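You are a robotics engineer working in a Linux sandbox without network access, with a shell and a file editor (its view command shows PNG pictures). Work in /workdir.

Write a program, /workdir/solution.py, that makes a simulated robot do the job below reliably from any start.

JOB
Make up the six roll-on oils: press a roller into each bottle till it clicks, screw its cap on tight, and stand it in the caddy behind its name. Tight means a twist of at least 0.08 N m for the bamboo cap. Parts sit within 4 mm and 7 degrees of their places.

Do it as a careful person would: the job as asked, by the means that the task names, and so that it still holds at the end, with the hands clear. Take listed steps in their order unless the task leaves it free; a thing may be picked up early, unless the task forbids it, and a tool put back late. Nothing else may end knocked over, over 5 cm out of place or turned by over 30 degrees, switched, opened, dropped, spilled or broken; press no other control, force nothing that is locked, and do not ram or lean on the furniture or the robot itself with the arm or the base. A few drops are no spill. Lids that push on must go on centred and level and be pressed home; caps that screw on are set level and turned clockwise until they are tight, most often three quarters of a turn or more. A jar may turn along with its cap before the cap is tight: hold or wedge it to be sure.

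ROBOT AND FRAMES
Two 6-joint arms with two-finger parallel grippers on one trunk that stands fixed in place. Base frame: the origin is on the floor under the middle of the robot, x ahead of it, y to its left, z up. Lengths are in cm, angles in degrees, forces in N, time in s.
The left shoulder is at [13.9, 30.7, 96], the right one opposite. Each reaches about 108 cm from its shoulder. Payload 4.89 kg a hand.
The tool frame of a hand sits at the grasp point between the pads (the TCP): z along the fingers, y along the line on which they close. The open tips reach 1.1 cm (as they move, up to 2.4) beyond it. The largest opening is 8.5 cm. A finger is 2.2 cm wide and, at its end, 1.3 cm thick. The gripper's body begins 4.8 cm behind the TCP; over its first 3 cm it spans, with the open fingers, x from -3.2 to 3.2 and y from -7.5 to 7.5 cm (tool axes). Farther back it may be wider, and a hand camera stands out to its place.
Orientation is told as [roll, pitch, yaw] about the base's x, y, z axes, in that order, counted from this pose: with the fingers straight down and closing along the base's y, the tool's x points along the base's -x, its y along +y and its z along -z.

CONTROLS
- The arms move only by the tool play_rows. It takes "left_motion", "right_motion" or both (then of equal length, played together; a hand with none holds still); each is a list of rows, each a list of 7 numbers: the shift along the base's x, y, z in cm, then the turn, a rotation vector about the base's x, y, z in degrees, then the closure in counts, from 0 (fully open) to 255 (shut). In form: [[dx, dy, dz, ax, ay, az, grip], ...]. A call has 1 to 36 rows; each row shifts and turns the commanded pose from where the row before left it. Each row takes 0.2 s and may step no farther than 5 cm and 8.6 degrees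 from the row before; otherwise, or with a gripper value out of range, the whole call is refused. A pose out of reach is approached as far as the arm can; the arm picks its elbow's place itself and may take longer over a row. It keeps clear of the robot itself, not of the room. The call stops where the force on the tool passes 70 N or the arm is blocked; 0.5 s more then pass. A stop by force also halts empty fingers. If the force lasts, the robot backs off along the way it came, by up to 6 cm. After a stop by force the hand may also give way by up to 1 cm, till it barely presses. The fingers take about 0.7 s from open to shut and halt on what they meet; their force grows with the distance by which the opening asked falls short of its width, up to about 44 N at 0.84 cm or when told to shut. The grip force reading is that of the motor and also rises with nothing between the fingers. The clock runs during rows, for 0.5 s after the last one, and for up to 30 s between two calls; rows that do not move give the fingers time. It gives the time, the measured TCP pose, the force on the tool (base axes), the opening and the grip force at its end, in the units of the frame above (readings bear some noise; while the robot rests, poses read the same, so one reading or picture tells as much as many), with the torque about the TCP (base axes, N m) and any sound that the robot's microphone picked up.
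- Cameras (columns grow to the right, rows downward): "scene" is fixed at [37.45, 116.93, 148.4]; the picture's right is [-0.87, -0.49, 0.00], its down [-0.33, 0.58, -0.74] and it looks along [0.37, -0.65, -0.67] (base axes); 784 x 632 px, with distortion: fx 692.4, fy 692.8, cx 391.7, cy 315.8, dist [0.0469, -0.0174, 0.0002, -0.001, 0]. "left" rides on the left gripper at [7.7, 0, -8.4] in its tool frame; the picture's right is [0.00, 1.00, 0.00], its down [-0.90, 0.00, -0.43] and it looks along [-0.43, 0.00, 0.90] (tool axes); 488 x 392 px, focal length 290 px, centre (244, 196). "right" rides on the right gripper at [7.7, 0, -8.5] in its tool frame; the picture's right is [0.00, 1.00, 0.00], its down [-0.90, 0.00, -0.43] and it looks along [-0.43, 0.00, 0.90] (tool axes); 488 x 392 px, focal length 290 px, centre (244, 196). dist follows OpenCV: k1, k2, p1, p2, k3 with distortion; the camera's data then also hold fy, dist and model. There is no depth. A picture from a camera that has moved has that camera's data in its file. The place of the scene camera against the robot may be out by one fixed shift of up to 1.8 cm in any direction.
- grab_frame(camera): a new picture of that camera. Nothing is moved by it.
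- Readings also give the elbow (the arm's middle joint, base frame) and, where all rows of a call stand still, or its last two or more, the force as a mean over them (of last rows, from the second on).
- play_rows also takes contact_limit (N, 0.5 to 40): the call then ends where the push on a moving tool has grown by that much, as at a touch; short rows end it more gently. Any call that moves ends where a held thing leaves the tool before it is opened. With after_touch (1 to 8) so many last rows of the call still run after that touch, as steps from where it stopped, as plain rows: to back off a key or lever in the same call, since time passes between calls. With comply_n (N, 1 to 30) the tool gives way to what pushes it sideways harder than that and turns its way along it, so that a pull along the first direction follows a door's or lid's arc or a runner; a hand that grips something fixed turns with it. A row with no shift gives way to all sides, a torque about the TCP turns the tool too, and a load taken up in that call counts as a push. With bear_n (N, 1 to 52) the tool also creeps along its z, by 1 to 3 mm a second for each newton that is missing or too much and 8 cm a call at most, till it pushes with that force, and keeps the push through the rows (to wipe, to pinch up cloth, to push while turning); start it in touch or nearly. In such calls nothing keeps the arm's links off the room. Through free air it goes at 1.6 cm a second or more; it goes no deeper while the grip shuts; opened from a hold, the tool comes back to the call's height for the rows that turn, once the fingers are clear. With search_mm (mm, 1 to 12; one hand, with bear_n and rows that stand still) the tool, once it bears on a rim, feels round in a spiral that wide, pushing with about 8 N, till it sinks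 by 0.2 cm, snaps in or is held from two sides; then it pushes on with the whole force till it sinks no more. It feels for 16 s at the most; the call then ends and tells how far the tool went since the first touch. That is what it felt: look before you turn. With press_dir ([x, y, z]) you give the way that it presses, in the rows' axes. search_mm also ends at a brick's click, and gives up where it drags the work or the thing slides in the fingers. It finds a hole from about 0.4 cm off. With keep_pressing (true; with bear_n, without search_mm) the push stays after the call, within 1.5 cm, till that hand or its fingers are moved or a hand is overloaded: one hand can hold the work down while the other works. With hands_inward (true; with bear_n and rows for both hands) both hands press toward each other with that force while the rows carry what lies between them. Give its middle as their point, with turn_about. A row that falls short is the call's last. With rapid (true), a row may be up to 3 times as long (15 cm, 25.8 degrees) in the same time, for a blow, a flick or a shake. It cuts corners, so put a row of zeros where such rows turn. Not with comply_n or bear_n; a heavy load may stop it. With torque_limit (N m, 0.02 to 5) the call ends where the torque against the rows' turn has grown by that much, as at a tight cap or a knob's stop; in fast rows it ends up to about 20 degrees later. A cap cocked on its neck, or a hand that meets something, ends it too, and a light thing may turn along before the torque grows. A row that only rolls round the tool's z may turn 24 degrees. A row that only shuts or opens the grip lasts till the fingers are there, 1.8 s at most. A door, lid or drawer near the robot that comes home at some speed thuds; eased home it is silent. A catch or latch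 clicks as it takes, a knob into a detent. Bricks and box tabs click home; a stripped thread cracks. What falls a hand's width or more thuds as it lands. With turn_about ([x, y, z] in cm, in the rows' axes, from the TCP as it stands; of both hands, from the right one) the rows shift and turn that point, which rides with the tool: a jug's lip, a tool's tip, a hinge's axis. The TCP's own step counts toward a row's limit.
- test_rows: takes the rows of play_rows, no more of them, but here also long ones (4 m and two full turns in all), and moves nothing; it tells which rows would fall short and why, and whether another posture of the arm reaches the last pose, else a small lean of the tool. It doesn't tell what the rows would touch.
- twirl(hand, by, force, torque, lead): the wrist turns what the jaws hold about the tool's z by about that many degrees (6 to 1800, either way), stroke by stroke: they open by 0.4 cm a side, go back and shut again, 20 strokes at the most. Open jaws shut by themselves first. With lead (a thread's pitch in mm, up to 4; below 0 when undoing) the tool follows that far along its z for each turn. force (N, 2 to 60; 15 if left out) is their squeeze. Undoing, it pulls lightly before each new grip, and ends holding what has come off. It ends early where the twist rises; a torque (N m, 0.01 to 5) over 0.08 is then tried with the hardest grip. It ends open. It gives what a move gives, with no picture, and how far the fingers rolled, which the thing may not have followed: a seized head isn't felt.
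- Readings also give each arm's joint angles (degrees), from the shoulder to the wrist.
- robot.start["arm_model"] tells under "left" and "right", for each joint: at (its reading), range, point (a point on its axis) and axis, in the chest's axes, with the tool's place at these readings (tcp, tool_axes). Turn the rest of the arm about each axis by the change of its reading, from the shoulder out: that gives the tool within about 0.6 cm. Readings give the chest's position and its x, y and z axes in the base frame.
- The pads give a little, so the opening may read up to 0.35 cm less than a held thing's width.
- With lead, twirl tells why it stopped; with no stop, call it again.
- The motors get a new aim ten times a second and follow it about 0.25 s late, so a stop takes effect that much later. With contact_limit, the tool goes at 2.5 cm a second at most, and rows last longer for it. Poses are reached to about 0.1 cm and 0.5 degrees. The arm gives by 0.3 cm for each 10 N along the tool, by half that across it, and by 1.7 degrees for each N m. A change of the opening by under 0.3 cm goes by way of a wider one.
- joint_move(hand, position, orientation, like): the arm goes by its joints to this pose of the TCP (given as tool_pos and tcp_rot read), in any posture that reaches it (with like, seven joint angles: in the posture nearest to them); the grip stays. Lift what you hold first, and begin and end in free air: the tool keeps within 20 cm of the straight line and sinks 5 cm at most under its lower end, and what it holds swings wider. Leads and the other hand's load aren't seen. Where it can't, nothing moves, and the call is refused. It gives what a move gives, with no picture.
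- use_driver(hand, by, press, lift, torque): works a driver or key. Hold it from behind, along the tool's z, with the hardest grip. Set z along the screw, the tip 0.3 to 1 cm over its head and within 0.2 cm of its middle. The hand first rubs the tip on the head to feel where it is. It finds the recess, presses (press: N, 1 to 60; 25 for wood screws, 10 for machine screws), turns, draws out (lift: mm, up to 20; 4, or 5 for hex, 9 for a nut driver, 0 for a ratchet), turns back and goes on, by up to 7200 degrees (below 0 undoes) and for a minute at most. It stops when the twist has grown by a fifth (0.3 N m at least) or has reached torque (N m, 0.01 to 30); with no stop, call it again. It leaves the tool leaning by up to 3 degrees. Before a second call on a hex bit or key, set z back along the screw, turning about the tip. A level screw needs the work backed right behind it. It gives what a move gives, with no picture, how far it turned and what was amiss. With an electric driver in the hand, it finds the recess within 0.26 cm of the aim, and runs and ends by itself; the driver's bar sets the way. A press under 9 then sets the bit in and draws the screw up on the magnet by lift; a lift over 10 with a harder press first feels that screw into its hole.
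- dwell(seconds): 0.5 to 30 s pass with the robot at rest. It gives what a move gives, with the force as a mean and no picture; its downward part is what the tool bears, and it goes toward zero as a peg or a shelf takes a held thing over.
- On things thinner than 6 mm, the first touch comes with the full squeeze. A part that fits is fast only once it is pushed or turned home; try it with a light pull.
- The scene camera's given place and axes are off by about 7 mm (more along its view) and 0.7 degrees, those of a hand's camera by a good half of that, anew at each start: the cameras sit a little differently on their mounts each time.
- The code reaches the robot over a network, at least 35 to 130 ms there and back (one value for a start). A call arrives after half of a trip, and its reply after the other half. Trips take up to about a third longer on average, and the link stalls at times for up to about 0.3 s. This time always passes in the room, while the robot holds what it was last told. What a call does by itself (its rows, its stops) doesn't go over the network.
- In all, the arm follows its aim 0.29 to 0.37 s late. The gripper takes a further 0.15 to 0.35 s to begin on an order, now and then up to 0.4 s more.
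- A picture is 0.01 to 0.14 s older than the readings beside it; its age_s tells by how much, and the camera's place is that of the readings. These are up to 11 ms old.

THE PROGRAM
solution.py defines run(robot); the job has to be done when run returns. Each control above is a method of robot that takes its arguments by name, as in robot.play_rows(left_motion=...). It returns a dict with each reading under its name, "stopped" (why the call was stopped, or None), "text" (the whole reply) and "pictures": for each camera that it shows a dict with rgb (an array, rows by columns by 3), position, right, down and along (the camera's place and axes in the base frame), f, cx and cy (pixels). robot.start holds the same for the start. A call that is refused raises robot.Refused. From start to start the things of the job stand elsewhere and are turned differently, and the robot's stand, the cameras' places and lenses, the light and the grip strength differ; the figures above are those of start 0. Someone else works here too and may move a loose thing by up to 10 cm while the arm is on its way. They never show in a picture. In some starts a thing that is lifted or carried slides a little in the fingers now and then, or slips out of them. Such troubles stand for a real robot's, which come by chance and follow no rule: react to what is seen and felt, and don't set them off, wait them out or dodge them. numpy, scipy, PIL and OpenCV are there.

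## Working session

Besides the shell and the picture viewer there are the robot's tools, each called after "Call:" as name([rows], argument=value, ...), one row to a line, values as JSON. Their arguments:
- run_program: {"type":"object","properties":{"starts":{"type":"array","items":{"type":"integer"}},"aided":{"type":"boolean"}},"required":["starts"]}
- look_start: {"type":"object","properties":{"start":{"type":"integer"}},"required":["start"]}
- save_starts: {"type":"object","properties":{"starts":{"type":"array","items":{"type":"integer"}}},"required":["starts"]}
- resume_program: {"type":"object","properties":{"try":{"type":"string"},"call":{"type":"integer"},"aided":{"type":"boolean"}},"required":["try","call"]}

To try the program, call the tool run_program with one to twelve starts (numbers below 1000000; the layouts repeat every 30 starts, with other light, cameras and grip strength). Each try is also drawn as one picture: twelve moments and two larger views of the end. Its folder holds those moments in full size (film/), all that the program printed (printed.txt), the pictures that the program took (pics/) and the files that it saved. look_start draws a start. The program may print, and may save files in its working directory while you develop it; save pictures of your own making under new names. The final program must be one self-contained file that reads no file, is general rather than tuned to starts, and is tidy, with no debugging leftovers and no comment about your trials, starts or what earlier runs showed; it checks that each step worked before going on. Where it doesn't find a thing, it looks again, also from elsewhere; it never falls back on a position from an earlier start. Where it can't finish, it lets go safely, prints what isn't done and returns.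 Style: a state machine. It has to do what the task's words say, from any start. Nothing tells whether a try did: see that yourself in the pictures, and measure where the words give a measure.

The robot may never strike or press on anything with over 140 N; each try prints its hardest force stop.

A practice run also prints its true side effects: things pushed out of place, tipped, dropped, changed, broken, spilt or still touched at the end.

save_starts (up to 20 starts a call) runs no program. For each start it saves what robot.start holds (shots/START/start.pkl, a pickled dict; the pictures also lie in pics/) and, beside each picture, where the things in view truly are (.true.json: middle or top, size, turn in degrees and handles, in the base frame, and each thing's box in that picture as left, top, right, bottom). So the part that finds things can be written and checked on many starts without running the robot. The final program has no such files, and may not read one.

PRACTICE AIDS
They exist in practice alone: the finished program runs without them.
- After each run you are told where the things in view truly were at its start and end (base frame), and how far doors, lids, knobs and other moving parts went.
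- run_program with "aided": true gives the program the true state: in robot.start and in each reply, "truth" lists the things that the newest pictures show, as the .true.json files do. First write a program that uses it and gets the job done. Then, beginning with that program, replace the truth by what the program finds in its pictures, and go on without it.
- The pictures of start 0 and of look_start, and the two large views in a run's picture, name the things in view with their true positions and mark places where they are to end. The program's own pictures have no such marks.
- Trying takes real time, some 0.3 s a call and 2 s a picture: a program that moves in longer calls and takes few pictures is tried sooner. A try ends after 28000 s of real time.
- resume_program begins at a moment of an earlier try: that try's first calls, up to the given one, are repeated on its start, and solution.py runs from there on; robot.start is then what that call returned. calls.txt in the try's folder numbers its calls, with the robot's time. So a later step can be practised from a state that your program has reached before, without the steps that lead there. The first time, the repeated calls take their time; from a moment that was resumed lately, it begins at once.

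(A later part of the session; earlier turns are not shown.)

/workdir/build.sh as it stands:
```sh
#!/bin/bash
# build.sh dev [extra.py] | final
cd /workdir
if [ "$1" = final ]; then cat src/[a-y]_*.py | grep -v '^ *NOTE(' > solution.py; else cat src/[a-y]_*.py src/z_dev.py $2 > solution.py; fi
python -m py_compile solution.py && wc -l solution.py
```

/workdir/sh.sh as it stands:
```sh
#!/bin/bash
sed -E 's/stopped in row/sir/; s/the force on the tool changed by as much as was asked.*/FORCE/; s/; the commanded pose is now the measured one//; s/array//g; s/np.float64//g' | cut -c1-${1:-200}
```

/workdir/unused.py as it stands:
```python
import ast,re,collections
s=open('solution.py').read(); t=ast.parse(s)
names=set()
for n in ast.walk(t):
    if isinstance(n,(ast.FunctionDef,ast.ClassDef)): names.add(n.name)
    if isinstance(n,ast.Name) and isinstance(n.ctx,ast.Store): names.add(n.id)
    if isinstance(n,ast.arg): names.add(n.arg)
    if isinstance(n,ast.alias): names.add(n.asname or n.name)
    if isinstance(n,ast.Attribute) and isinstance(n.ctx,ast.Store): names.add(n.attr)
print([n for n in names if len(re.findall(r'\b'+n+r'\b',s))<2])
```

Call:
run_program(starts=[93,94,95,96,97,98,99,100,101,102,103,104], aided=true)

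```text
start 93: the program ran to its end; ended at 2121 s after 901 calls; force stops 0; side effects: none; picture: runs/020_start93/film.png
truly, at the start (base frame, cm): walnut oil caddy middle [87.1, 50.1, 75.6], turned -90.0 degrees; red roll-on bottle middle [78.5, 52.6, 77.7], turned -69.0 degrees; orange roll-on bottle middle [71.0, 61.9, 77.7], turned -126.0 degrees; yellow roll-on bottle middle [79.3, 41.2, 77.7], turned 106.0 degrees; green roll-on bottle middle [73.1, 43.2, 77.7], turned -120.0 degrees; blue roll-on bottle middle [66.7, 47.2, 77.7], turned -133.0 degrees; purple roll-on bottle middle [86.0, 71.3, 77.7], turned -17.0 degrees; roller insert middle [73.9, 56.9, 75.1], turned -123.0 degrees; bamboo cap middle [68.5, 30.3, 75.6], turned -25.0 degrees; roller insert middle [95.2, 52.7, 75.1], turned -177.0 degrees; bamboo cap middle [85.5, 18.3, 75.6], turned 175.0 degrees; roller insert middle [66.6, 73.0, 75.1], turned -103.0 degrees; bamboo cap middle [71.8, 15.7, 75.6], turned -79.0 degrees; roller insert middle [97.4, 73.5, 75.1], turned 63.0 degrees; bamboo cap middle [77.3, 30.8, 75.6], turned -114.0 degrees; roller insert middle [71.5, 51.5, 75.1], turned -13.0 degrees
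truly, at the end (base frame, cm): walnut oil caddy middle [87.1, 50.1, 75.6], turned -90.0 degrees; red roll-on bottle middle [88.2, 64.1, 78.7], turned -53.0 degrees; orange roll-on bottle middle [88.3, 58.6, 78.7], turned -97.0 degrees; yellow roll-on bottle middle [88.3, 52.9, 78.7], turned 106.0 degrees; green roll-on bottle middle [88.2, 47.4, 78.7], turned -147.0 degrees; blue roll-on bottle middle [88.2, 41.7, 78.7], turned -139.0 degrees; purple roll-on bottle middle [88.3, 36.1, 78.7], turned -92.0 degrees; bamboo cap middle [88.3, 58.6, 82.8], turned 109.0 degrees; bamboo cap middle [88.2, 64.1, 82.8], turned -99.0 degrees; bamboo cap middle [88.2, 47.4, 82.8], turned 67.0 degrees; bamboo cap middle [88.3, 36.1, 82.8], turned -38.0 degrees; bamboo cap middle [88.2, 41.7, 82.9], turned 33.0 degrees; bamboo cap middle [88.3, 52.9, 82.8], turned 2.0 degrees; roller holder middle [75.5, 80.5, 74.9], turned -90.0 degrees
PRESS_ROLLER: the roller is no longer in the fingers.
CLAMP: the bottle is no longer in the fingers.
PRESS_ROLLER: the roller is no longer in the fingers.
STOW: the oil is no longer in the fingers.
6 of 6 oils are made up and stand in the caddy.

start 94: the program ran to its end; ended at 1873 s after 803 calls; force stops 0; side effects: none; picture: runs/020_start94/film.png
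truly, at the start (base frame, cm): walnut oil caddy middle [93.0, 50.8, 75.6], turned -92.0 degrees; red roll-on bottle middle [80.7, 51.7, 77.7], turned -30.0 degrees; orange roll-on bottle middle [64.6, 60.9, 77.7], turned -104.0 degrees; yellow roll-on bottle middle [83.1, 46.6, 77.7], turned -60.0 degrees; green roll-on bottle middle [66.9, 48.7, 77.7], turned -91.0 degrees; blue roll-on bottle middle [69.5, 61.9, 77.7], turned -118.0 degrees; purple roll-on bottle middle [72.8, 48.1, 77.7], turned -106.0 degrees; roller insert middle [85.4, 59.5, 75.1], turned 103.0 degrees; bamboo cap middle [82.8, 37.1, 75.6], turned -71.0 degrees; roller insert middle [70.6, 53.3, 75.1], turned -150.0 degrees; bamboo cap middle [73.3, 25.2, 75.6], turned -55.0 degrees; roller insert middle [70.7, 67.9, 75.1], turned 151.0 degrees; bamboo cap middle [66.9, 20.5, 75.6], turned -76.0 degrees; roller insert middle [80.4, 93.3, 75.1], turned 3.0 degrees; bamboo cap middle [71.4, 41.6, 75.6], turned 45.0 degrees; roller insert middle [81.9, 64.9, 75.1], turned -132.0 degrees
truly, at the end (base frame, cm): walnut oil caddy middle [92.9, 50.8, 75.6], turned -92.0 degrees; red roll-on bottle middle [94.5, 64.8, 78.7], turned -82.0 degrees; orange roll-on bottle middle [94.4, 59.2, 78.7], turned -60.0 degrees; yellow roll-on bottle middle [94.3, 53.6, 78.7], turned -18.0 degrees; green roll-on bottle middle [94.1, 48.0, 78.7], turned -39.0 degrees; blue roll-on bottle middle [93.8, 42.3, 78.7], turned -132.0 degrees; purple roll-on bottle middle [93.6, 36.8, 78.7], turned -125.0 degrees; bamboo cap middle [94.3, 53.6, 82.8], turned 14.0 degrees; bamboo cap middle [93.6, 36.8, 82.8], turned 18.0 degrees; bamboo cap middle [94.1, 48.0, 82.8], turned 51.0 degrees; bamboo cap middle [93.8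, 42.3, 82.8], turned 175.0 degrees; bamboo cap middle [94.4, 59.2, 82.8], turned 46.0 degrees; bamboo cap middle [94.5, 64.8, 82.8], turned 31.0 degrees; roller holder middle [75.5, 80.5, 74.9], turned -90.0 degrees; tall bamboo frame middle [84.2, -18.0, 75.5], turned 180.0 degrees
CLAMP: the bottle is no longer in the fingers.
STOW: the oil is no longer in the fingers.
SEAT_CAP: the cap is no longer in the fingers.
6 of 6 oils are made up and stand in the caddy.

start 95: the program ran to its end; ended at 2177 s after 849 calls; force stops 0; side effects: none; picture: runs/020_start95/film.png
truly, at the start (base frame, cm): walnut oil caddy middle [91.2, 52.3, 75.6], turned -80.0 degrees; red roll-on bottle middle [76.4, 53.9, 77.7], turned -161.0 degrees; orange roll-on bottle middle [64.7, 52.9, 77.7], turned -103.0 degrees; yellow roll-on bottle middle [74.4, 42.6, 77.7], turned -52.0 degrees; green roll-on bottle middle [63.9, 48.0, 77.7], turned -71.0 degrees; blue roll-on bottle middle [70.7, 57.4, 77.7], turned -98.0 degrees; purple roll-on bottle middle [77.7, 59.5, 77.7], turned -103.0 degrees; roller insert middle [63.6, 61.4, 75.1], turned -174.0 degrees; bamboo cap middle [67.9, 41.7, 75.6], turned -105.0 degrees; roller insert middle [74.2, 95.5, 75.1], turned -43.0 degrees; bamboo cap middle [71.3, 24.2, 75.6], turned -94.0 degrees; roller insert middle [63.3, 73.9, 75.1], turned -34.0 degrees; bamboo cap middle [85.3, 12.6, 75.6], turned -57.0 degrees; roller insert middle [82.6, 92.6, 75.1], turned -8.0 degrees; bamboo cap middle [75.8, 36.0, 75.6], turned -146.0 degrees; roller insert middle [77.8, 71.3, 76.1], turned 95.0 degrees
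truly, at the end (base frame, cm): walnut oil caddy middle [91.1, 52.2, 75.6], turned -80.0 degrees; red roll-on bottle middle [89.8, 66.2, 78.7], turned -144.0 degrees; orange roll-on bottle middle [90.7, 60.7, 78.7], turned -69.0 degrees; yellow roll-on bottle middle [91.8, 55.2, 78.7], turned -51.0 degrees; green roll-on bottle middle [92.7, 49.7, 78.7], turned -9.0 degrees; blue roll-on bottle middle [93.8, 44.1, 78.7], turned -52.0 degrees; purple roll-on bottle middle [94.9, 38.7, 78.7], turned -64.0 degrees; bamboo cap middle [89.8, 66.2, 82.8], turned 33.0 degrees; bamboo cap middle [92.7, 49.7, 82.9], turned 57.0 degrees; bamboo cap middle [90.7, 60.7, 82.8], turned 126.0 degrees; bamboo cap middle [91.8, 55.2, 82.8], turned -41.0 degrees; bamboo cap middle [94.9, 38.7, 82.8], turned 16.0 degrees; bamboo cap middle [93.8, 44.1, 82.8], turned 5.0 degrees; roller holder middle [76.1, 76.1, 74.9], turned -100.0 degrees
STOW: the oil is no longer in the fingers.
PRESS_ROLLER: the roller is no longer in the fingers.
TIDY: the left hand met something on its way.
6 of 6 oils are made up and stand in the caddy.

start 96: the program ran to its end; ended at 2333 s after 998 calls; force stops 0; side effects: none; picture: runs/020_start96/film.png
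truly, at the start (base frame, cm): walnut oil caddy middle [90.8, 51.4, 75.6], turned -80.0 degrees; red roll-on bottle middle [75.9, 46.5, 77.7], turned -78.0 degrees; orange roll-on bottle middle [69.9, 65.6, 77.7], turned 32.0 degrees; yellow roll-on bottle middle [77.4, 36.8, 77.7], turned -37.0 degrees; green roll-on bottle middle [70.4, 37.9, 77.7], turned -110.0 degrees; blue roll-on bottle middle [68.7, 46.8, 77.7], turned -116.0 degrees; purple roll-on bottle middle [80.6, 51.6, 77.7], turned -68.0 degrees; roller insert middle [90.1, 75.5, 75.1], turned -153.0 degrees; bamboo cap middle [69.5, 33.0, 75.6], turned -102.0 degrees; roller insert middle [80.5, 62.4, 75.1], turned -139.0 degrees; bamboo cap middle [65.3, 27.2, 75.6], turned -98.0 degrees; roller insert middle [76.2, 92.9, 75.1], turned -145.0 degrees; bamboo cap middle [83.6, 20.0, 75.6], turned -24.0 degrees; roller insert middle [73.9, 50.5, 75.1], turned -14.0 degrees; bamboo cap middle [83.2, 26.3, 75.6], turned -74.0 degrees; roller insert middle [74.5, 62.1, 75.1], turned 39.0 degrees
truly, at the end (base frame, cm): walnut oil caddy middle [90.6, 51.2, 75.6], turned -80.0 degrees; red roll-on bottle middle [89.5, 65.3, 78.7], turned -114.0 degrees; orange roll-on bottle middle [90.4, 59.6, 78.7], turned 85.0 degrees; yellow roll-on bottle middle [91.4, 54.1, 78.7], turned 179.0 degrees; green roll-on bottle middle [92.3, 48.7, 78.7], turned -77.0 degrees; blue roll-on bottle middle [93.2, 43.2, 78.7], turned -51.0 degrees; purple roll-on bottle middle [94.1, 37.6, 78.7], turned -79.0 degrees; bamboo cap middle [94.1, 37.6, 82.8], turned -28.0 degrees; bamboo cap middle [93.2, 43.2, 82.8], turned 56.0 degrees; bamboo cap middle [91.4, 54.1, 82.8], turned -92.0 degrees; bamboo cap middle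 [89.5, 65.3, 82.8], turned 29.0 degrees; bamboo cap middle [92.3, 48.7, 82.8], turned 75.0 degrees; bamboo cap middle [90.4, 59.6, 82.8], turned 66.0 degrees; tall bamboo frame middle [84.2, -18.0, 75.5], turned 180.0 degrees; roller holder middle [75.5, 80.5, 74.9], turned -90.0 degrees
CLAMP: the bottle is no longer in the fingers.
PRESS_ROLLER: the roller is no longer in the fingers.
STOW: the oil is no longer in the fingers.
6 of 6 oils are made up and stand in the caddy.

start 97: the program ran to its end; ended at 2212 s after 929 calls; force stops 0; side effects: none; picture: runs/020_start97/film.png
truly, at the start (base frame, cm): walnut oil caddy middle [92.4, 52.8, 75.6], turned -103.0 degrees; red roll-on bottle middle [79.7, 50.4, 77.7], turned -94.0 degrees; orange roll-on bottle middle [65.7, 62.5, 77.7], turned -126.0 degrees; yellow roll-on bottle middle [78.3, 43.9, 77.7], turned -16.0 degrees; green roll-on bottle middle [68.0, 49.4, 77.7], turned -92.0 degrees; blue roll-on bottle middle [72.7, 66.3, 77.7], turned -162.0 degrees; purple roll-on bottle middle [78.0, 61.2, 77.7], turned -52.0 degrees; roller insert middle [65.1, 68.6, 75.1], turned -172.0 degrees; bamboo cap middle [69.4, 34.4, 75.6], turned 163.0 degrees; roller insert middle [64.9, 78.9, 75.1], turned 124.0 degrees; bamboo cap middle [76.9, 37.3, 75.6], turned -56.0 degrees; roller insert middle [87.2, 86.4, 75.1], turned -85.0 degrees; bamboo cap middle [68.4, 20.9, 75.6], turned 159.0 degrees; roller insert middle [68.2, 88.4, 75.1], turned 143.0 degrees; bamboo cap middle [74.6, 32.1, 75.6], turned -124.0 degrees; roller insert middle [72.8, 58.8, 75.1], turned -126.0 degrees
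truly, at the end (base frame, cm): walnut oil caddy middle [92.4, 52.8, 75.6], turned -103.0 degrees; red roll-on bottle middle [96.5, 66.3, 78.7], turned -95.0 degrees; orange roll-on bottle middle [95.3, 60.8, 78.7], turned -96.0 degrees; yellow roll-on bottle middle [94.1, 55.4, 78.7], turned -44.0 degrees; green roll-on bottle middle [93.0, 49.8, 78.7], turned -132.0 degrees; blue roll-on bottle middle [91.7, 44.4, 78.7], turned -147.0 degrees; purple roll-on bottle middle [90.4, 38.9, 78.7], turned -67.0 degrees; bamboo cap middle [90.4, 38.9, 82.8], turned -138.0 degrees; bamboo cap middle [94.1, 55.4, 82.8], turned -9.0 degrees; bamboo cap middle [93.0, 49.8, 82.8], turned -45.0 degrees; bamboo cap middle [96.5, 66.3, 82.8], turned -35.0 degrees; bamboo cap middle [91.7, 44.4, 82.8], turned 32.0 degrees; bamboo cap middle [95.3, 60.8, 82.8], turned -165.0 degrees; clay saucer middle [67.0, -26.0, 74.6], turned -90.0 degrees; tall bamboo frame middle [84.2, -18.0, 75.5], turned 180.0 degrees; roller holder middle [75.5, 80.5, 74.9], turned -90.0 degrees
STOW: the oil is no longer in the fingers.
PRESS_ROLLER: the roller is no longer in the fingers.
PRESS_ROLLER: the roller is no longer in the fingers.
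CLAMP: the bottle drags.
6 of 6 oils are made up and stand in the caddy.

start 98: the program ran to its end; ended at 2086 s after 908 calls; force stops 0; side effects: none; picture: runs/020_start98/film.png
truly, at the start (base frame, cm): walnut oil caddy middle [91.6, 51.0, 75.6], turned -92.0 degrees; red roll-on bottle middle [77.6, 47.9, 77.7], turned 98.0 degrees; orange roll-on bottle middle [73.5, 61.1, 77.7], turned -126.0 degrees; yellow roll-on bottle middle [74.8, 41.5, 77.7], turned -55.0 degrees; green roll-on bottle middle [63.4, 47.6, 77.7], turned -65.0 degrees; blue roll-on bottle middle [72.9, 53.0, 77.7], turned -122.0 degrees; purple roll-on bottle middle [81.3, 53.6, 77.7], turned -105.0 degrees; roller insert middle [77.0, 70.3, 75.1], turned 99.0 degrees; bamboo cap middle [64.2, 37.6, 75.6], turned -138.0 degrees; roller insert middle [68.5, 62.7, 75.1], turned -138.0 degrees; bamboo cap middle [63.3, 27.3, 75.6], turned -98.0 degrees; roller insert middle [80.9, 70.7, 75.1], turned -119.0 degrees; bamboo cap middle [85.8, 30.1, 75.6], turned -111.0 degrees; roller insert middle [82.2, 62.3, 75.1], turned -3.0 degrees; bamboo cap middle [82.3, 39.0, 75.6], turned 180.0 degrees; roller insert middle [62.7, 84.2, 75.1], turned 83.0 degrees
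truly, at the end (base frame, cm): walnut oil caddy middle [91.5, 51.1, 75.6], turned -91.0 degrees; red roll-on bottle middle [93.1, 65.0, 78.7], turned -3.0 degrees; orange roll-on bottle middle [92.9, 59.5, 78.7], turned -97.0 degrees; yellow roll-on bottle middle [92.7, 53.9, 78.7], turned 4.0 degrees; green roll-on bottle middle [92.6, 48.2, 78.7], turned -20.0 degrees; blue roll-on bottle middle [92.6, 42.7, 78.7], turned -86.0 degrees; purple roll-on bottle middle [92.4, 37.1, 78.7], turned -123.0 degrees; bamboo cap middle [92.6, 42.7, 82.8], turned -27.0 degrees; bamboo cap middle [92.6, 48.2, 82.8], turned 36.0 degrees; bamboo cap middle [92.4, 37.1, 82.8], turned -65.0 degrees; bamboo cap middle [93.1, 65.0, 82.8], turned -90.0 degrees; bamboo cap middle [92.7, 53.9, 82.8], turned 105.0 degrees; bamboo cap middle [92.9, 59.5, 82.8], turned 26.0 degrees; tall bamboo frame middle [84.2, -18.0, 75.5], turned 180.0 degrees; roller holder middle [75.5, 80.5, 74.9], turned -90.0 degrees
SEAT_CAP: the left fingers didn't close on the cap.
STOW: the oil is no longer in the fingers.
STOW: the oil drags.
6 of 6 oils are made up and stand in the caddy.

start 99: the program ran to its end; ended at 1860 s after 794 calls; force stops 0; side effects: none; picture: runs/020_start99/film.png
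truly, at the start (base frame, cm): walnut oil caddy middle [91.6, 54.9, 75.6], turned -90.0 degrees; red roll-on bottle middle [80.0, 49.3, 77.7], turned -75.0 degrees; orange roll-on bottle middle [67.3, 60.1, 77.7], turned -92.0 degrees; yellow roll-on bottle middle [81.8, 39.9, 77.7], turned -83.0 degrees; green roll-on bottle middle [63.2, 52.8, 77.7], turned -111.0 degrees; blue roll-on bottle middle [68.5, 54.0, 77.7], turned -92.0 degrees; purple roll-on bottle middle [78.5, 53.7, 77.7], turned -92.0 degrees; roller insert middle [84.5, 51.4, 75.1], turned -62.0 degrees; bamboo cap middle [72.4, 39.3, 75.6], turned -65.0 degrees; roller insert middle [83.3, 44.5, 75.1], turned -161.0 degrees; bamboo cap middle [71.1, 26.5, 75.6], turned -67.0 degrees; roller insert middle [80.8, 62.8, 75.1], turned 77.0 degrees; bamboo cap middle [71.9, 15.4, 75.6], turned -124.0 degrees; roller insert middle [77.3, 62.9, 75.1], turned 35.0 degrees; bamboo cap middle [84.3, 32.9, 75.6], turned -112.0 degrees; roller insert middle [71.6, 69.6, 75.1], turned -131.0 degrees
truly, at the end (base frame, cm): walnut oil caddy middle [91.5, 54.8, 75.6], turned -90.0 degrees; red roll-on bottle middle [92.6, 68.9, 78.7], turned 73.0 degrees; orange roll-on bottle middle [92.8, 63.2, 78.7], turned -64.0 degrees; yellow roll-on bottle middle [92.8, 57.6, 78.7], turned -87.0 degrees; green roll-on bottle middle [92.8, 52.1, 78.7], turned -86.0 degrees; blue roll-on bottle middle [92.8, 46.5, 78.7], turned 1.0 degrees; purple roll-on bottle middle [92.9, 40.8, 78.7], turned -174.0 degrees; bamboo cap middle [92.9, 40.8, 82.8], turned 20.0 degrees; bamboo cap middle [92.8, 46.5, 82.8], turned 86.0 degrees; bamboo cap middle [92.8, 63.2, 82.8], turned 25.0 degrees; bamboo cap middle [92.8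, 57.6, 82.8], turned -22.0 degrees; bamboo cap middle [92.6, 68.9, 82.8], turned -145.0 degrees; bamboo cap middle [92.8, 52.1, 82.8], turned 40.0 degrees; roller holder middle [75.5, 80.5, 74.9], turned -90.0 degrees
STOW: the oil is no longer in the fingers.
6 of 6 oils are made up and stand in the caddy.

start 100: the program ran to its end; ended at 2630 s after 1090 calls; force stops 0; side effects: none; picture: runs/020_start100/film.png
truly, at the start (base frame, cm): walnut oil caddy middle [94.1, 53.4, 75.6], turned -90.0 degrees; red roll-on bottle middle [84.1, 60.8, 77.7], turned -54.0 degrees; orange roll-on bottle middle [67.7, 65.3, 77.7], turned -129.0 degrees; yellow roll-on bottle middle [74.8, 48.9, 77.7], turned -58.0 degrees; green roll-on bottle middle [66.0, 46.4, 77.7], turned 121.0 degrees; blue roll-on bottle middle [68.7, 52.8, 77.7], turned 49.0 degrees; purple roll-on bottle middle [76.2, 59.3, 77.7], turned -90.0 degrees; roller insert middle [86.2, 47.6, 75.1], turned 154.0 degrees; bamboo cap middle [75.7, 42.8, 75.6], turned -102.0 degrees; roller insert middle [65.1, 59.4, 75.1], turned -172.0 degrees; bamboo cap middle [65.0, 23.9, 75.6], turned -104.0 degrees; roller insert middle [67.8, 72.0, 75.1], turned -158.0 degrees; bamboo cap middle [80.0, 11.5, 75.6], turned -100.0 degrees; roller insert middle [77.8, 68.7, 75.1], turned -165.0 degrees; bamboo cap middle [72.2, 37.7, 75.6], turned 101.0 degrees; roller insert middle [76.5, 92.7, 75.1], turned -45.0 degrees
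truly, at the end (base frame, cm): walnut oil caddy middle [94.0, 53.4, 75.6], turned -90.0 degrees; red roll-on bottle middle [95.3, 67.4, 78.7], turned -111.0 degrees; orange roll-on bottle middle [95.1, 61.8, 78.7], turned -92.0 degrees; yellow roll-on bottle middle [95.2, 56.3, 78.7], turned -109.0 degrees; green roll-on bottle middle [95.2, 50.6, 78.7], turned 175.0 degrees; blue roll-on bottle middle [95.2, 45.1, 78.7], turned -26.0 degrees; purple roll-on bottle middle [95.3, 39.4, 78.7], turned -104.0 degrees; bamboo cap middle [95.3, 67.4, 82.8], turned -75.0 degrees; bamboo cap middle [95.2, 50.6, 82.8], turned 44.0 degrees; bamboo cap middle [95.1, 61.8, 82.8], turned 59.0 degrees; bamboo cap middle [95.2, 56.3, 82.8], turned 43.0 degrees; bamboo cap middle [95.2, 45.1, 82.8], turned -120.0 degrees; bamboo cap middle [95.3, 39.4, 82.8], turned -112.0 degrees; clay saucer middle [67.0, -26.0, 74.6], turned -90.0 degrees; tall bamboo frame middle [84.2, -18.0, 75.5], turned 180.0 degrees; roller holder middle [75.5, 80.5, 74.9], turned -90.0 degrees
SEAT_CAP: the left fingers didn't close on the cap.
SEAT_CAP: the cap is no longer in the fingers.
STOW: the oil is no longer in the fingers.
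SEAT_CAP: the cap is no longer in the fingers.
6 of 6 oils are made up and stand in the caddy.

start 101: the program ran to its end; ended at 2097 s after 901 calls; force stops 0; side effects: none; picture: runs/020_start101/film.png
truly, at the start (base frame, cm): walnut oil caddy middle [94.4, 50.4, 75.6], turned -88.0 degrees; red roll-on bottle middle [81.1, 55.8, 77.7], turned -62.0 degrees; orange roll-on bottle middle [70.0, 62.8, 77.7], turned -150.0 degrees; yellow roll-on bottle middle [76.1, 44.6, 77.7], turned 170.0 degrees; green roll-on bottle middle [68.9, 41.0, 77.7], turned -51.0 degrees; blue roll-on bottle middle [74.7, 49.9, 77.7], turned -118.0 degrees; purple roll-on bottle middle [76.5, 63.2, 77.7], turned -77.0 degrees; roller insert middle [80.6, 68.5, 75.1], turned 41.0 degrees; bamboo cap middle [83.9, 35.5, 75.6], turned -91.0 degrees; roller insert middle [66.8, 52.8, 75.1], turned -42.0 degrees; bamboo cap middle [72.5, 30.5, 75.6], turned -66.0 degrees; roller insert middle [64.6, 96.0, 75.1], turned -107.0 degrees; bamboo cap middle [85.9, 10.1, 75.6], turned 10.0 degrees; roller insert middle [70.2, 67.8, 75.1], turned -14.0 degrees; bamboo cap middle [91.2, 27.4, 75.6], turned -68.0 degrees; roller insert middle [81.1, 92.5, 75.1], turned -108.0 degrees
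truly, at the end (base frame, cm): walnut oil caddy middle [94.4, 50.4, 75.6], turned -88.0 degrees; red roll-on bottle middle [95.1, 64.5, 78.7], turned -93.0 degrees; orange roll-on bottle middle [95.2, 58.8, 78.7], turned -128.0 degrees; yellow roll-on bottle middle [95.5, 53.3, 78.7], turned 123.0 degrees; green roll-on bottle middle [95.7, 47.6, 78.7], turned 10.0 degrees; blue roll-on bottle middle [95.9, 42.0, 78.7], turned 100.0 degrees; purple roll-on bottle middle [96.2, 36.4, 78.7], turned -170.0 degrees; bamboo cap middle [95.9, 42.0, 82.8], turned -36.0 degrees; bamboo cap middle [95.2, 58.8, 82.8], turned 20.0 degrees; bamboo cap middle [95.7, 47.6, 82.8], turned 174.0 degrees; bamboo cap middle [95.1, 64.5, 82.8], turned 60.0 degrees; bamboo cap middle [95.5, 53.3, 82.8], turned 6.0 degrees; bamboo cap middle [96.2, 36.4, 82.8], turned 52.0 degrees; roller holder middle [75.5, 80.5, 74.9], turned -90.0 degrees
STOW: the oil is no longer in the fingers.
SEAT_CAP: the cap is no longer in the fingers.
SEAT_CAP: the cap is no longer in the fingers.
SEAT_CAP: the left fingers didn't close on the cap.
STOW: the oil drags.
6 of 6 oils are made up and stand in the caddy.

start 102: the program ran to its end; ended at 2510 s after 1105 calls; force stops 0; side effects: none; picture: runs/020_start102/film.png
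truly, at the start (base frame, cm): walnut oil caddy middle [90.5, 48.4, 75.6], turned -93.0 degrees; red roll-on bottle middle [81.0, 51.1, 77.7], turned -53.0 degrees; orange roll-on bottle middle [64.6, 50.2, 77.7], turned -81.0 degrees; yellow roll-on bottle middle [79.9, 42.5, 77.7], turned -90.0 degrees; green roll-on bottle middle [69.4, 43.7, 77.7], turned -52.0 degrees; blue roll-on bottle middle [75.3, 55.9, 77.7], turned -75.0 degrees; purple roll-on bottle middle [81.3, 60.1, 77.7], turned 22.0 degrees; roller insert middle [90.8, 71.0, 75.1], turned 118.0 degrees; bamboo cap middle [64.3, 36.3, 75.6], turned -85.0 degrees; roller insert middle [64.7, 55.9, 75.1], turned 20.0 degrees; bamboo cap middle [85.0, 22.5, 75.6], turned -61.0 degrees; roller insert middle [91.8, 97.5, 75.1], turned -133.0 degrees; bamboo cap middle [69.5, 21.5, 75.6], turned 61.0 degrees; roller insert middle [70.8, 58.1, 75.1], turned -82.0 degrees; bamboo cap middle [81.3, 31.7, 75.6], turned -99.0 degrees; roller insert middle [68.1, 69.2, 75.1], turned 97.0 degrees
truly, at the end (base frame, cm): walnut oil caddy middle [90.5, 48.4, 75.6], turned -94.0 degrees; red roll-on bottle middle [92.6, 62.3, 78.7], turned -54.0 degrees; orange roll-on bottle middle [92.2, 56.8, 78.7], turned -43.0 degrees; yellow roll-on bottle middle [91.9, 51.1, 78.7], turned -133.0 degrees; green roll-on bottle middle [91.5, 45.6, 78.7], turned -60.0 degrees; blue roll-on bottle middle [91.0, 39.9, 78.7], turned 141.0 degrees; purple roll-on bottle middle [90.9, 34.3, 78.7], turned -10.0 degrees; bamboo cap middle [92.2, 56.8, 82.8], turned 19.0 degrees; bamboo cap middle [90.9, 34.3, 82.8], turned 11.0 degrees; bamboo cap middle [91.5, 45.6, 82.8], turned -165.0 degrees; bamboo cap middle [92.6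, 62.3, 82.8], turned -168.0 degrees; bamboo cap middle [91.9, 51.1, 82.8], turned 45.0 degrees; bamboo cap middle [91.0, 39.9, 82.8], turned -166.0 degrees; roller holder middle [75.5, 80.5, 74.9], turned -90.0 degrees
SEAT_CAP: the left fingers didn't close on the cap.
PRESS_ROLLER: the roller is no longer in the fingers.
PRESS_ROLLER: the roller is no longer in the fingers.
STOW: the left hand met something on its way.
RECOVER: the oil is no longer in the fingers.
CLAMP: the oil is no longer in the fingers.
STOW: the oil drags.
6 of 6 oils are made up and stand in the caddy.

start 103: the program ran to its end; ended at 2131 s after 918 calls; force stops 0; side effects: none; picture: runs/020_start103/film.png
truly, at the start (base frame, cm): walnut oil caddy middle [91.1, 56.7, 75.6], turned -89.0 degrees; red roll-on bottle middle [82.7, 53.7, 77.7], turned -64.0 degrees; orange roll-on bottle middle [75.6, 67.6, 77.7], turned -77.0 degrees; yellow roll-on bottle middle [75.4, 46.4, 77.7], turned -5.0 degrees; green roll-on bottle middle [71.1, 41.9, 77.7], turned -94.0 degrees; blue roll-on bottle middle [75.9, 55.5, 77.7], turned -62.0 degrees; purple roll-on bottle middle [81.2, 65.1, 77.7], turned -45.0 degrees; roller insert middle [68.8, 69.3, 75.1], turned 46.0 degrees; bamboo cap middle [65.2, 40.8, 75.6], turned -59.0 degrees; roller insert middle [84.4, 78.9, 75.1], turned -41.0 degrees; bamboo cap middle [68.9, 35.2, 75.6], turned -94.0 degrees; roller insert middle [66.8, 94.6, 75.1], turned -30.0 degrees; bamboo cap middle [83.1, 17.1, 75.6], turned -180.0 degrees; roller insert middle [83.9, 75.0, 75.1], turned -78.0 degrees; bamboo cap middle [85.9, 29.6, 75.6], turned -53.0 degrees; roller insert middle [64.6, 82.7, 75.1], turned -51.0 degrees
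truly, at the end (base frame, cm): walnut oil caddy middle [91.1, 56.7, 75.6], turned -89.0 degrees; red roll-on bottle middle [92.0, 70.7, 78.7], turned -49.0 degrees; orange roll-on bottle middle [92.1, 65.2, 78.7], turned -46.0 degrees; yellow roll-on bottle middle [92.2, 59.6, 78.7], turned -20.0 degrees; green roll-on bottle middle [92.4, 53.9, 78.7], turned -93.0 degrees; blue roll-on bottle middle [92.6, 48.4, 78.7], turned -131.0 degrees; purple roll-on bottle middle [92.7, 42.8, 78.7], turned -41.0 degrees; bamboo cap middle [92.6, 48.4, 82.8], turned 52.0 degrees; bamboo cap middle [92.1, 65.2, 82.8], turned 12.0 degrees; bamboo cap middle [92.2, 59.6, 82.8], turned -30.0 degrees; bamboo cap middle [92.0, 70.7, 82.8], turned 6.0 degrees; bamboo cap middle [92.7, 42.8, 82.8], turned 18.0 degrees; bamboo cap middle [92.4, 53.9, 82.8], turned 45.0 degrees; roller holder middle [75.5, 80.5, 74.9], turned -90.0 degrees
STOW: the oil is no longer in the fingers.
PRESS_ROLLER: the left fingers didn't close on the roller.
PRESS_ROLLER: the roller is no longer in the fingers.
PRESS_ROLLER: the roller is no longer in the fingers.
6 of 6 oils are made up and stand in the caddy.

start 104: the program ran to its end; ended at 1757 s after 750 calls; force stops 0; side effects: none; picture: runs/020_start104/film.png
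truly, at the start (base frame, cm): walnut oil caddy middle [89.6, 49.8, 75.6], turned -83.0 degrees; red roll-on bottle middle [75.4, 51.1, 77.7], turned -93.0 degrees; orange roll-on bottle middle [71.0, 63.2, 77.7], turned 135.0 degrees; yellow roll-on bottle middle [74.1, 41.0, 77.7], turned -4.0 degrees; green roll-on bottle middle [68.2, 45.6, 77.7], turned -105.0 degrees; blue roll-on bottle middle [80.3, 45.6, 77.7], turned -89.0 degrees; purple roll-on bottle middle [74.8, 58.3, 77.7], turned -171.0 degrees; roller insert middle [94.2, 71.3, 75.1], turned -67.0 degrees; bamboo cap middle [68.6, 37.4, 75.6], turned -90.0 degrees; roller insert middle [66.2, 59.6, 75.1], turned -19.0 degrees; bamboo cap middle [68.6, 27.3, 75.6], turned -89.0 degrees; roller insert middle [63.3, 78.6, 75.1], turned -7.0 degrees; bamboo cap middle [83.7, 10.8, 75.6], turned -79.0 degrees; roller insert middle [70.5, 57.7, 75.1], turned 29.0 degrees; bamboo cap middle [75.2, 31.9, 75.6], turned -90.0 degrees; roller insert middle [83.0, 82.7, 75.1], turned -88.0 degrees
truly, at the end (base frame, cm): walnut oil caddy middle [89.5, 49.8, 75.6], turned -83.0 degrees; red roll-on bottle middle [89.0, 63.9, 78.7], turned -77.0 degrees; orange roll-on bottle middle [89.8, 58.2, 78.7], turned 179.0 degrees; yellow roll-on bottle middle [90.4, 52.8, 78.7], turned -4.0 degrees; green roll-on bottle middle [91.1, 47.1, 78.7], turned -114.0 degrees; blue roll-on bottle middle [91.7, 41.6, 78.7], turned -74.0 degrees; purple roll-on bottle middle [92.4, 36.0, 78.7], turned 153.0 degrees; bamboo cap middle [90.4, 52.8, 82.8], turned -30.0 degrees; bamboo cap middle [89.8, 58.2, 82.8], turned 60.0 degrees; bamboo cap middle [91.1, 47.1, 82.8], turned 66.0 degrees; bamboo cap middle [92.4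, 36.0, 82.8], turned -48.0 degrees; bamboo cap middle [91.7, 41.6, 82.8], turned 75.0 degrees; bamboo cap middle [89.0, 63.9, 82.8], turned 121.0 degrees; roller holder middle [75.5, 80.5, 74.9], turned -90.0 degrees
STOW: the oil is no longer in the fingers.
SEAT_CAP: the cap is no longer in the fingers.
6 of 6 oils are made up and stand in the caddy.
```

```bash
cd /workdir; for s in 102 95; do echo "#### $s"; grep -n -E 'STAGED|!! MISHAP|^SCENE' runs/020_start$s/log.txt | sed -E 's/mount.*stowed/stowed/' | ./sh.sh 330; done
```

```text
#### 102
19:SCENE [6, 6, 6, 0] table 74.071 edge 59.5 stowed [] fallen [] cpu 8.308
286:!! MISHAP seat_cap Mishap("the left fingers didn't close on the cap")
308:SCENE [3, 4, 4, 0] table 73.978 edge 59.5 stowed ['red', 'purple'] fallen [] cpu 5.953
428:STAGED DROP roller  (3, 195) 31 [71.4  54.   78.97] [64.04 13.03 89.11]
430:!! MISHAP press_roller Mishap('the roller is no longer in the fingers')
452:SCENE [3, 3, 3, 0] table 73.978 edge 59.5 stowed ['red', 'yellow', 'purple'] fallen [Part(kind='roller', middle=([69.1 , 52.3 , 74.88]), axis=([ 0.44, -0.56, -0.71]), colour='', floor=(73.97832192447007))] cpu 4.525
525:STAGED DROP roller  (2, 195) 21 [84.1  21.99 77.57] [64.05 27.95 89.18]
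527:!! MISHAP press_roller Mishap('the roller is no longer in the fingers')
549:SCENE [3, 3, 3, 0] table 73.978 edge 59.5 stowed ['red', 'yellow', 'purple'] fallen [Part(kind='roller', middle=([86.53, 20.89, 74.73]), axis=([-0.95,  0.33,  0.  ]), colour='', floor=(73.97832192447007))] cpu 4.618
656:STAGED DROP oil blue (7, 162) 11 [85.64 43.03 90.29] [91.24 39.92 87.45]
660:!! MISHAP stow Mishap('the left hand met something on its way')
663:!! MISHAP recover Mishap('the oil is no longer in the fingers')
683:SCENE [2, 2, 2, 1] table 73.978 edge 59.5 stowed ['red', 'yellow', 'purple'] fallen [Part(kind='oil', middle=([66.51, 36.17, 75.28]), axis=([-0.5 ,  0.87,  0.  ]), colour='blue', floor=(73.97832192447007))] cpu 5.269
929:!! MISHAP clamp Mishap('the oil is no longer in the fingers')
949:SCENE [0, 0, 0, 1] table 73.978 edge 59.5 stowed ['red', 'orange', 'yellow', 'green', 'purple'] fallen [Part(kind='oil', middle=([73.6 , 45.77, 75.28]), axis=([ 0.12, -0.99,  0.  ]), colour='blue', floor=(73.97832192447007))] cpu 8.714
1002:!! MISHAP stow Mishap('the oil drags')
1028:SCENE [0, 0, 0, 1] table 73.978 edge 59.5 stowed ['red', 'orange', 'yellow', 'green', 'purple'] fallen [] cpu 7.673
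1087:SCENE [0, 0, 0, 0] table 73.978 edge 59.75 stowed ['red', 'orange', 'yellow', 'green', 'blue', 'purple'] fallen [] cpu 6.625
#### 95
19:SCENE [6, 6, 6, 0] table 74.076 edge 59.5 stowed [] fallen [] cpu 8.836
117:STAGED DROP oil purple (11, 162) 14 [71.72 20.07 82.47] [87.91 43.11 90.37]
119:!! MISHAP stow Mishap('the oil is no longer in the fingers')
139:SCENE [5, 5, 5, 1] table 73.968 edge 59.5 stowed [] fallen [Part(kind='oil', middle=([81.32, 41.85, 75.27]), axis=([-0.97, -0.24,  0.  ]), colour='purple', floor=(73.96832192447006))] cpu 9.334
251:STAGED DROP roller  (2, 195) 28 [85.95 83.41 77.54] [64.06 18.21 89.25]
253:!! MISHAP press_roller Mishap('the roller is no longer in the fingers')
275:SCENE [5, 5, 5, 0] table 73.968 edge 59.5 stowed ['purple'] fallen [Part(kind='roller', middle=([83.42, 78.28, 74.72]), axis=([-0.91, -0.41,  0.  ]), colour='', floor=(73.96832192447006))] cpu 5.808
285:!! MISHAP tidy Mishap('the left hand met something on its way')
305:SCENE [5, 5, 5, 0] table 73.968 edge 59.5 stowed ['purple'] fallen [Part(kind='roller', middle=([83.45, 78.25, 74.72]), axis=([-0.89, -0.45,  0.  ]), colour='', floor=(73.96832192447006))] cpu 5.465
851:SCENE [0, 0, 0, 0] table 73.968 edge 59.75 stowed ['red', 'orange', 'yellow', 'green', 'blue', 'purple'] fallen [] cpu 8.258
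```

```bash
cd /workdir && for s in 98 101 102 97; do echo "#### $s"; grep -B4 -E '!! MISHAP.*(drags|met something)' runs/020_start$s/log.txt | ./sh.sh 260; done
```

```text
#### 98
  #592 t1371.9 l 1r [64.0, 12.07, 88.97] [0.1, 0.0, -59.9] F [0.6, -0.1, 0.2] Tz -0.02 w 3.96 0.0  
  #593 t1376.2 l 18r [63.99, 12.12, 80.93] [0.1, 0.0, -60.4] F [1.2, 0.0, 0.1] Tz -0.02 w 3.96 0.0 {'contact_limit': 4} 
  #594 t1377.5 l 1r [63.99, 12.11, 80.94] [0.1, 0.0, -60.4] F [-0.3, -0.3, -0.2] Tz -0.01 w 2.54 24.7  
  #595 t1380.1 l 25r [65.66, 13.02, 82.52] [0.0, 0.0, -60.4] F [0.2, -0.3, -0.3] Tz 0.0 w 2.54 24.7 {'contact_limit': 3} ["sir 10 (left hand): FORCE
!! MISHAP stow Mishap('the oil drags')
#### 101
  #703 t1628.3 l 1r [63.88, 15.15, 88.97] [0.0, -4.7, -59.6] F [-0.2, 0.0, 0.3] Tz 0.01 w 3.91 0.1  
  #704 t1632.6 l 18r [63.87, 15.23, 80.96] [0.0, -5.2, -60.1] F [-0.3, -0.4, 0.6] Tz -0.02 w 3.91 0.1 {'contact_limit': 4} 
  #705 t1633.9 l 1r [63.87, 15.23, 80.97] [0.0, -5.2, -60.2] F [0.5, 0.5, 0.2] Tz -0.01 w 2.62 19.9  
  #706 t1637.7 l 23r [68.31, 16.4, 82.46] [0.0, -5.2, -60.2] F [0.1, 0.0, -0.9] Tz 0.0 w 2.62 20.0 {'contact_limit': 3} ["sir 16 (left hand): FORCE
!! MISHAP stow Mishap('the oil drags')
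#### 102
STAGED DROP oil blue (7, 162) 11 [85.64 43.03 90.29] [91.24 39.92 87.45]
  #656 t1498.1 l 18r [91.19, 39.89, 87.59] [-0.1, 0.3, 60.1] F [0.2, -0.1, 1.1] Tz 0.0 w 2.61 26.0  
caddy Block(top=([90.58, 48.39, 77.18]), yaw=(266.61000000000007), size=(35.0, 8.0, 3.2)) 0.808 Block(top=([90.58, 48.41, 77.18]), yaw=(266.49), size=(35.0, 8.0, 3.2))
  #658 t1499.5 l 5r [91.19, 39.89, 87.6] [-0.1, 0.3, 60.1] F [0.0, 0.0, 0.3] Tz 0.0 w 2.61 26.6 {'contact_limit': 4} ["sir 3 (left hand): FORCE
!! MISHAP stow Mishap('the left hand met something on its way')
--
  #996 t2267.9 l 2r [64.23, 23.95, 81.05] [-0.2, 0.3, -59.7] F [-0.1, -0.6, 0.4] Tz 0.02 w 3.89 0.2  
  #997 t2268.9 l 2r [64.17, 23.91, 81.05] [-0.2, 0.3, -59.7] F [-0.6, -0.1, 0.3] Tz -0.01 w 3.89 0.0  
  #998 t2270.4 l 1r [64.17, 23.91, 81.06] [-0.2, 0.3, -59.7] F [0.9, -0.2, -0.1] Tz 0.02 w 2.56 26.8  
  #999 t2275.0 l 21r [70.65, 23.84, 82.55] [-0.2, 0.2, -59.7] F [0.0, -0.2, -0.3] Tz 0.02 w 2.52 26.3 {'contact_limit': 3} ["sir 20 (left hand): FORCE
!! MISHAP stow Mishap('the oil drags')
#### 97
  #765 t1842.8 l 1r [63.55, 12.05, 86.78] [-0.1, 0.1, -15.1] F [0.2, -0.5, 0.4] Tz 0.04 w 3.91 0.1  
  #766 t1846.7 l 16r [63.69, 12.04, 79.83] [-0.1, 0.1, -15.1] F [0.1, 0.0, -0.9] Tz 0.02 w 3.91 0.1 {'contact_limit': 4} 
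  #767 t1848.3 l 1r [63.69, 12.04, 79.84] [-0.1, 0.1, -15.1] F [0.2, -0.3, -0.3] Tz 0.03 w 2.56 34.8  
  #768 t1851.1 l 25r [65.58, 13.12, 81.36] [0.0, -0.1, -15.1] F [1.5, 0.7, 1.7] Tz 0.0 w 2.56 35.0 {'contact_limit': 3} ["sir 11 (left hand): FORCE
!! MISHAP clamp Mishap('the bottle drags')
```

```bash
cd /workdir && for s in 98 101 102 97; do echo "#### $s"; grep -B1 -A9 -E '!! MISHAP.*(drags)' runs/020_start$s/log.txt | cut -c1-330 | grep -E 'stopped in row|FEEL' ; done; grep -h '^FEEL oil\|^FEEL bottle' runs/020_start*/log.txt | awk '{print $2, $3}' | sort | awk '{a[$1]=a[$1]" "$2} END{for(k in a) print k, a[k]}'; sed -n 276,286p runs/020_start95/log.txt | ./sh.sh 230
```

```text
#### 98
  #595 t1380.1 l 25r [65.66, 13.02, 82.52] [0.0, 0.0, -60.4] F [0.2, -0.3, -0.3] Tz 0.0 w 2.54 24.7 {'contact_limit': 3} ["stopped in row 10 (left hand): the force on the tool changed by as much as was asked; the commanded pose now lies on the row's line, as far "]
  #599 t1394.4 l 26r [77.95, 61.96, 82.5] [0.1, -0.2, 30.0] F [0.0, 1.0, 0.6] Tz -0.03 w 2.54 24.2 {'contact_limit': 3} ["stopped in row 9 (left hand): the force on the tool changed by as much as was asked; the commanded pose now lies on the row's line, as far a"]
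FEEL oil 1.56 xy [-0.04 -0.04] lean 0 click True
#### 101
  #706 t1637.7 l 23r [68.31, 16.4, 82.46] [0.0, -5.2, -60.2] F [0.1, 0.0, -0.9] Tz 0.0 w 2.62 20.0 {'contact_limit': 3} ["stopped in row 16 (left hand): the force on the tool changed by as much as was asked; the commanded pose now lies on the row's line, as far "]
  #709 t1650.2 l 26r [73.84, 49.95, 82.44] [-0.1, -5.2, 14.7] F [-0.2, 0.2, 0.0] Tz -0.02 w 2.62 19.8 {'contact_limit': 3} ["stopped in row 10 (left hand): the force on the tool changed by as much as was asked; the commanded pose now lies on the row's line, as far "]
FEEL oil 1.47 xy [0.06 0.01] lean 5 click True
#### 102
  #999 t2275.0 l 21r [70.65, 23.84, 82.55] [-0.2, 0.2, -59.7] F [0.0, -0.2, -0.3] Tz 0.02 w 2.52 26.3 {'contact_limit': 3} ["stopped in row 20 (left hand): the force on the tool changed by as much as was asked; the commanded pose now lies on the row's line, as far "]
  #1003 t2287.3 l 26r [74.01, 16.08, 82.56] [-0.1, 0.1, -14.7] F [0.5, -0.3, 0.1] Tz -0.04 w 2.52 26.3 {'contact_limit': 3} ["stopped in row 10 (left hand): the force on the tool changed by as much as was asked; the commanded pose now lies on the row's line, as far "]
FEEL oil 1.5 xy [-0.02  0.09] lean 0 click True
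#### 97
  #768 t1851.1 l 25r [65.58, 13.12, 81.36] [0.0, -0.1, -15.1] F [1.5, 0.7, 1.7] Tz 0.0 w 2.56 35.0 {'contact_limit': 3} ["stopped in row 11 (left hand): the force on the tool changed by as much as was asked; the commanded pose now lies on the row's line, as far "]
  #772 t1865.4 l 26r [72.03, 54.06, 81.37] [-0.2, 0.3, 14.8] F [0.1, 0.5, 0.1] Tz 0.03 w 2.56 35.0 {'contact_limit': 3} ["stopped in row 9 (left hand): the force on the tool changed by as much as was asked; the commanded pose now lies on the row's line, as far a"]
FEEL bottle 1.53 xy [-0.    0.05] lean 0 click True
oil  -0.0 -0.0 -0.0 -0.0 -0.0 -0.0 -0.005 -0.01 -0.01 -0.01 -0.01 -0.01 -0.01 -0.01 -0.01 -0.01 -0.01 -0.01 -0.01 -0.01 -0.02 -0.02 -0.02 -0.02 -0.02 -0.02 -0.02 -0.04 -0.05 -0.072 0.0 0.0 0.0 0.0 0.0 0.0 0.001 0.01 0.01 0.01 0.01 0.01 0.01 0.01 0.01 0.01 0.01 0.01 0.01 0.01 0.01 0.01 0.01 0.02 0.02 0.02 0.02 0.02 0.02 0.03 0.03 0.037 0.04 0.04 0.056 0.097 0.139 0.56 0.66 0.96 1.05 1.19 1.37 1.47 1.5 1.5 1.56 1.57 1.85 1.87 1.87 1.87 1.88 1.89 1.91 1.91 1.92 1.92 1.92 2.05
bottle  -0.0 -0.0 -0.0 -0.0 -0.0 -0.0 -0.0 -0.01 -0.01 -0.01 -0.01 -0.01 -0.01 -0.01 -0.01 -0.01 -0.01 -0.01 -0.01 -0.01 -0.01 -0.01 -0.01 -0.01 -0.02 -0.02 -0.02 -0.02 -0.02 -0.02 0.0 0.0 0.0 0.0 0.0 0.0 0.0 0.0 0.0 0.0 0.0 0.0 0.0 0.0 0.0 0.0 0.0 0.0 0.01 0.01 0.01 0.01 0.01 0.01 0.01 0.01 0.01 0.01 0.01 0.01 0.01 0.01 0.01 0.01 0.02 0.02 0.02 0.02 0.02 0.02 0.02 0.02 0.02 0.02 0.02 0.03 0.03 0.03 0.03 0.03 0.03 0.04 0.04 0.13 0.14 0.149 0.15 0.173 0.28 0.29 0.31 0.35 0.7 0.77 0.81 1.26 1.47 1.53
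== inspect call 287 None ('roller', '', ([83.42, 78.28, 74.72]))
  #288 t706.4 l 14r [84.92, 77.38, 86.13] [0.0, 0.3, 144.1] F [-0.1, -0.9, 0.6] Tz 0.0 w 8.57 0.0  
  #290 t711.0 l 18r [81.92, 77.21, 86.01] [0.1, 0.0, 34.0] F [0.2, -0.7, -0.1] Tz -0.03 w 8.57 0.0  
  #292 t715.6 l 18r [83.06, 80.0, 86.17] [-0.1, 0.0, -76.0] F [0.5, 0.3, 0.3] Tz 0.02 w 8.57 0.1  
FOUND ('roller', '', ([83.4 , 78.28, 74.72]), 90, ('roller', 'err', ([  0.8 , -14.32,  -0.38]), 'tilt', 0)) cpu 0.902
== tidy call 293 None ('roller', '', ([83.4 , 78.28, 74.72]))
  #294 t721.0 l 18r [82.02, 77.59, 81.4] [-0.2, -35.1, 26.9] F [-0.3, 0.2, 0.5] Tz 0.0 w 8.57 0.1  
  #295 t722.8 l 1r [82.02, 77.59, 81.4] [-0.2, -35.1, 26.9] F [0.7, 1.1, -0.7] Tz -0.01 w 2.84 0.0  
  #296 t725.2 l 12r [82.14, 77.68, 78.37] [-0.1, -35.1, 27.4] F [0.1, 0.1, 0.6] Tz -0.01 w 2.84 0.2 {'contact_limit': 4} ["sir 9 (left hand): FORCE
!! MISHAP tidy Mishap('the left hand met something on its way')
== recover call 296 None ('roller', '', ([83.4 , 78.28, 74.72]))
```

```bash
cd /workdir && ./build.sh final && python unused.py && awk 'length>120{print FILENAME": "FNR": "length}' solution.py; grep -n -i -E 'NOTE\(|truth|open\(|pickle|debug|trial|start [0-9]|TODO' solution.py; python -m pyflakes solution.py 2>&1 | head; python -m pycodestyle --max-line-length=120 solution.py 2>&1 | head; cp solution.py final_v2.py; grep -n -B2 -A2 'the cap didn' solution.py | head -20
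```

```text
1520 solution.py
['recover', 'choose', 'stow', 'prepare', 'gauge', 'nudge', 'make_room', 'inspect', 'press_roller', 'tidy', 'screw_cap', 'run', 'seat_cap']
91:                for trial in (best + step, best - step):
92:                    value = score(trial)
94:                        best, top = trial, value
python3.13: No module named pyflakes
python3.13: No module named pycodestyle
1435-        if twist < SURE_TORQUE or turned < LEAST_TURN or sunk < 0.3:
1436-            self.take_cap_off()
1437:            raise Mishap("the cap didn't take its thread")
1438-        self.stages[self.scene.work.colour] = Stage.TIGHT
1439-        return State.CHOOSE
```

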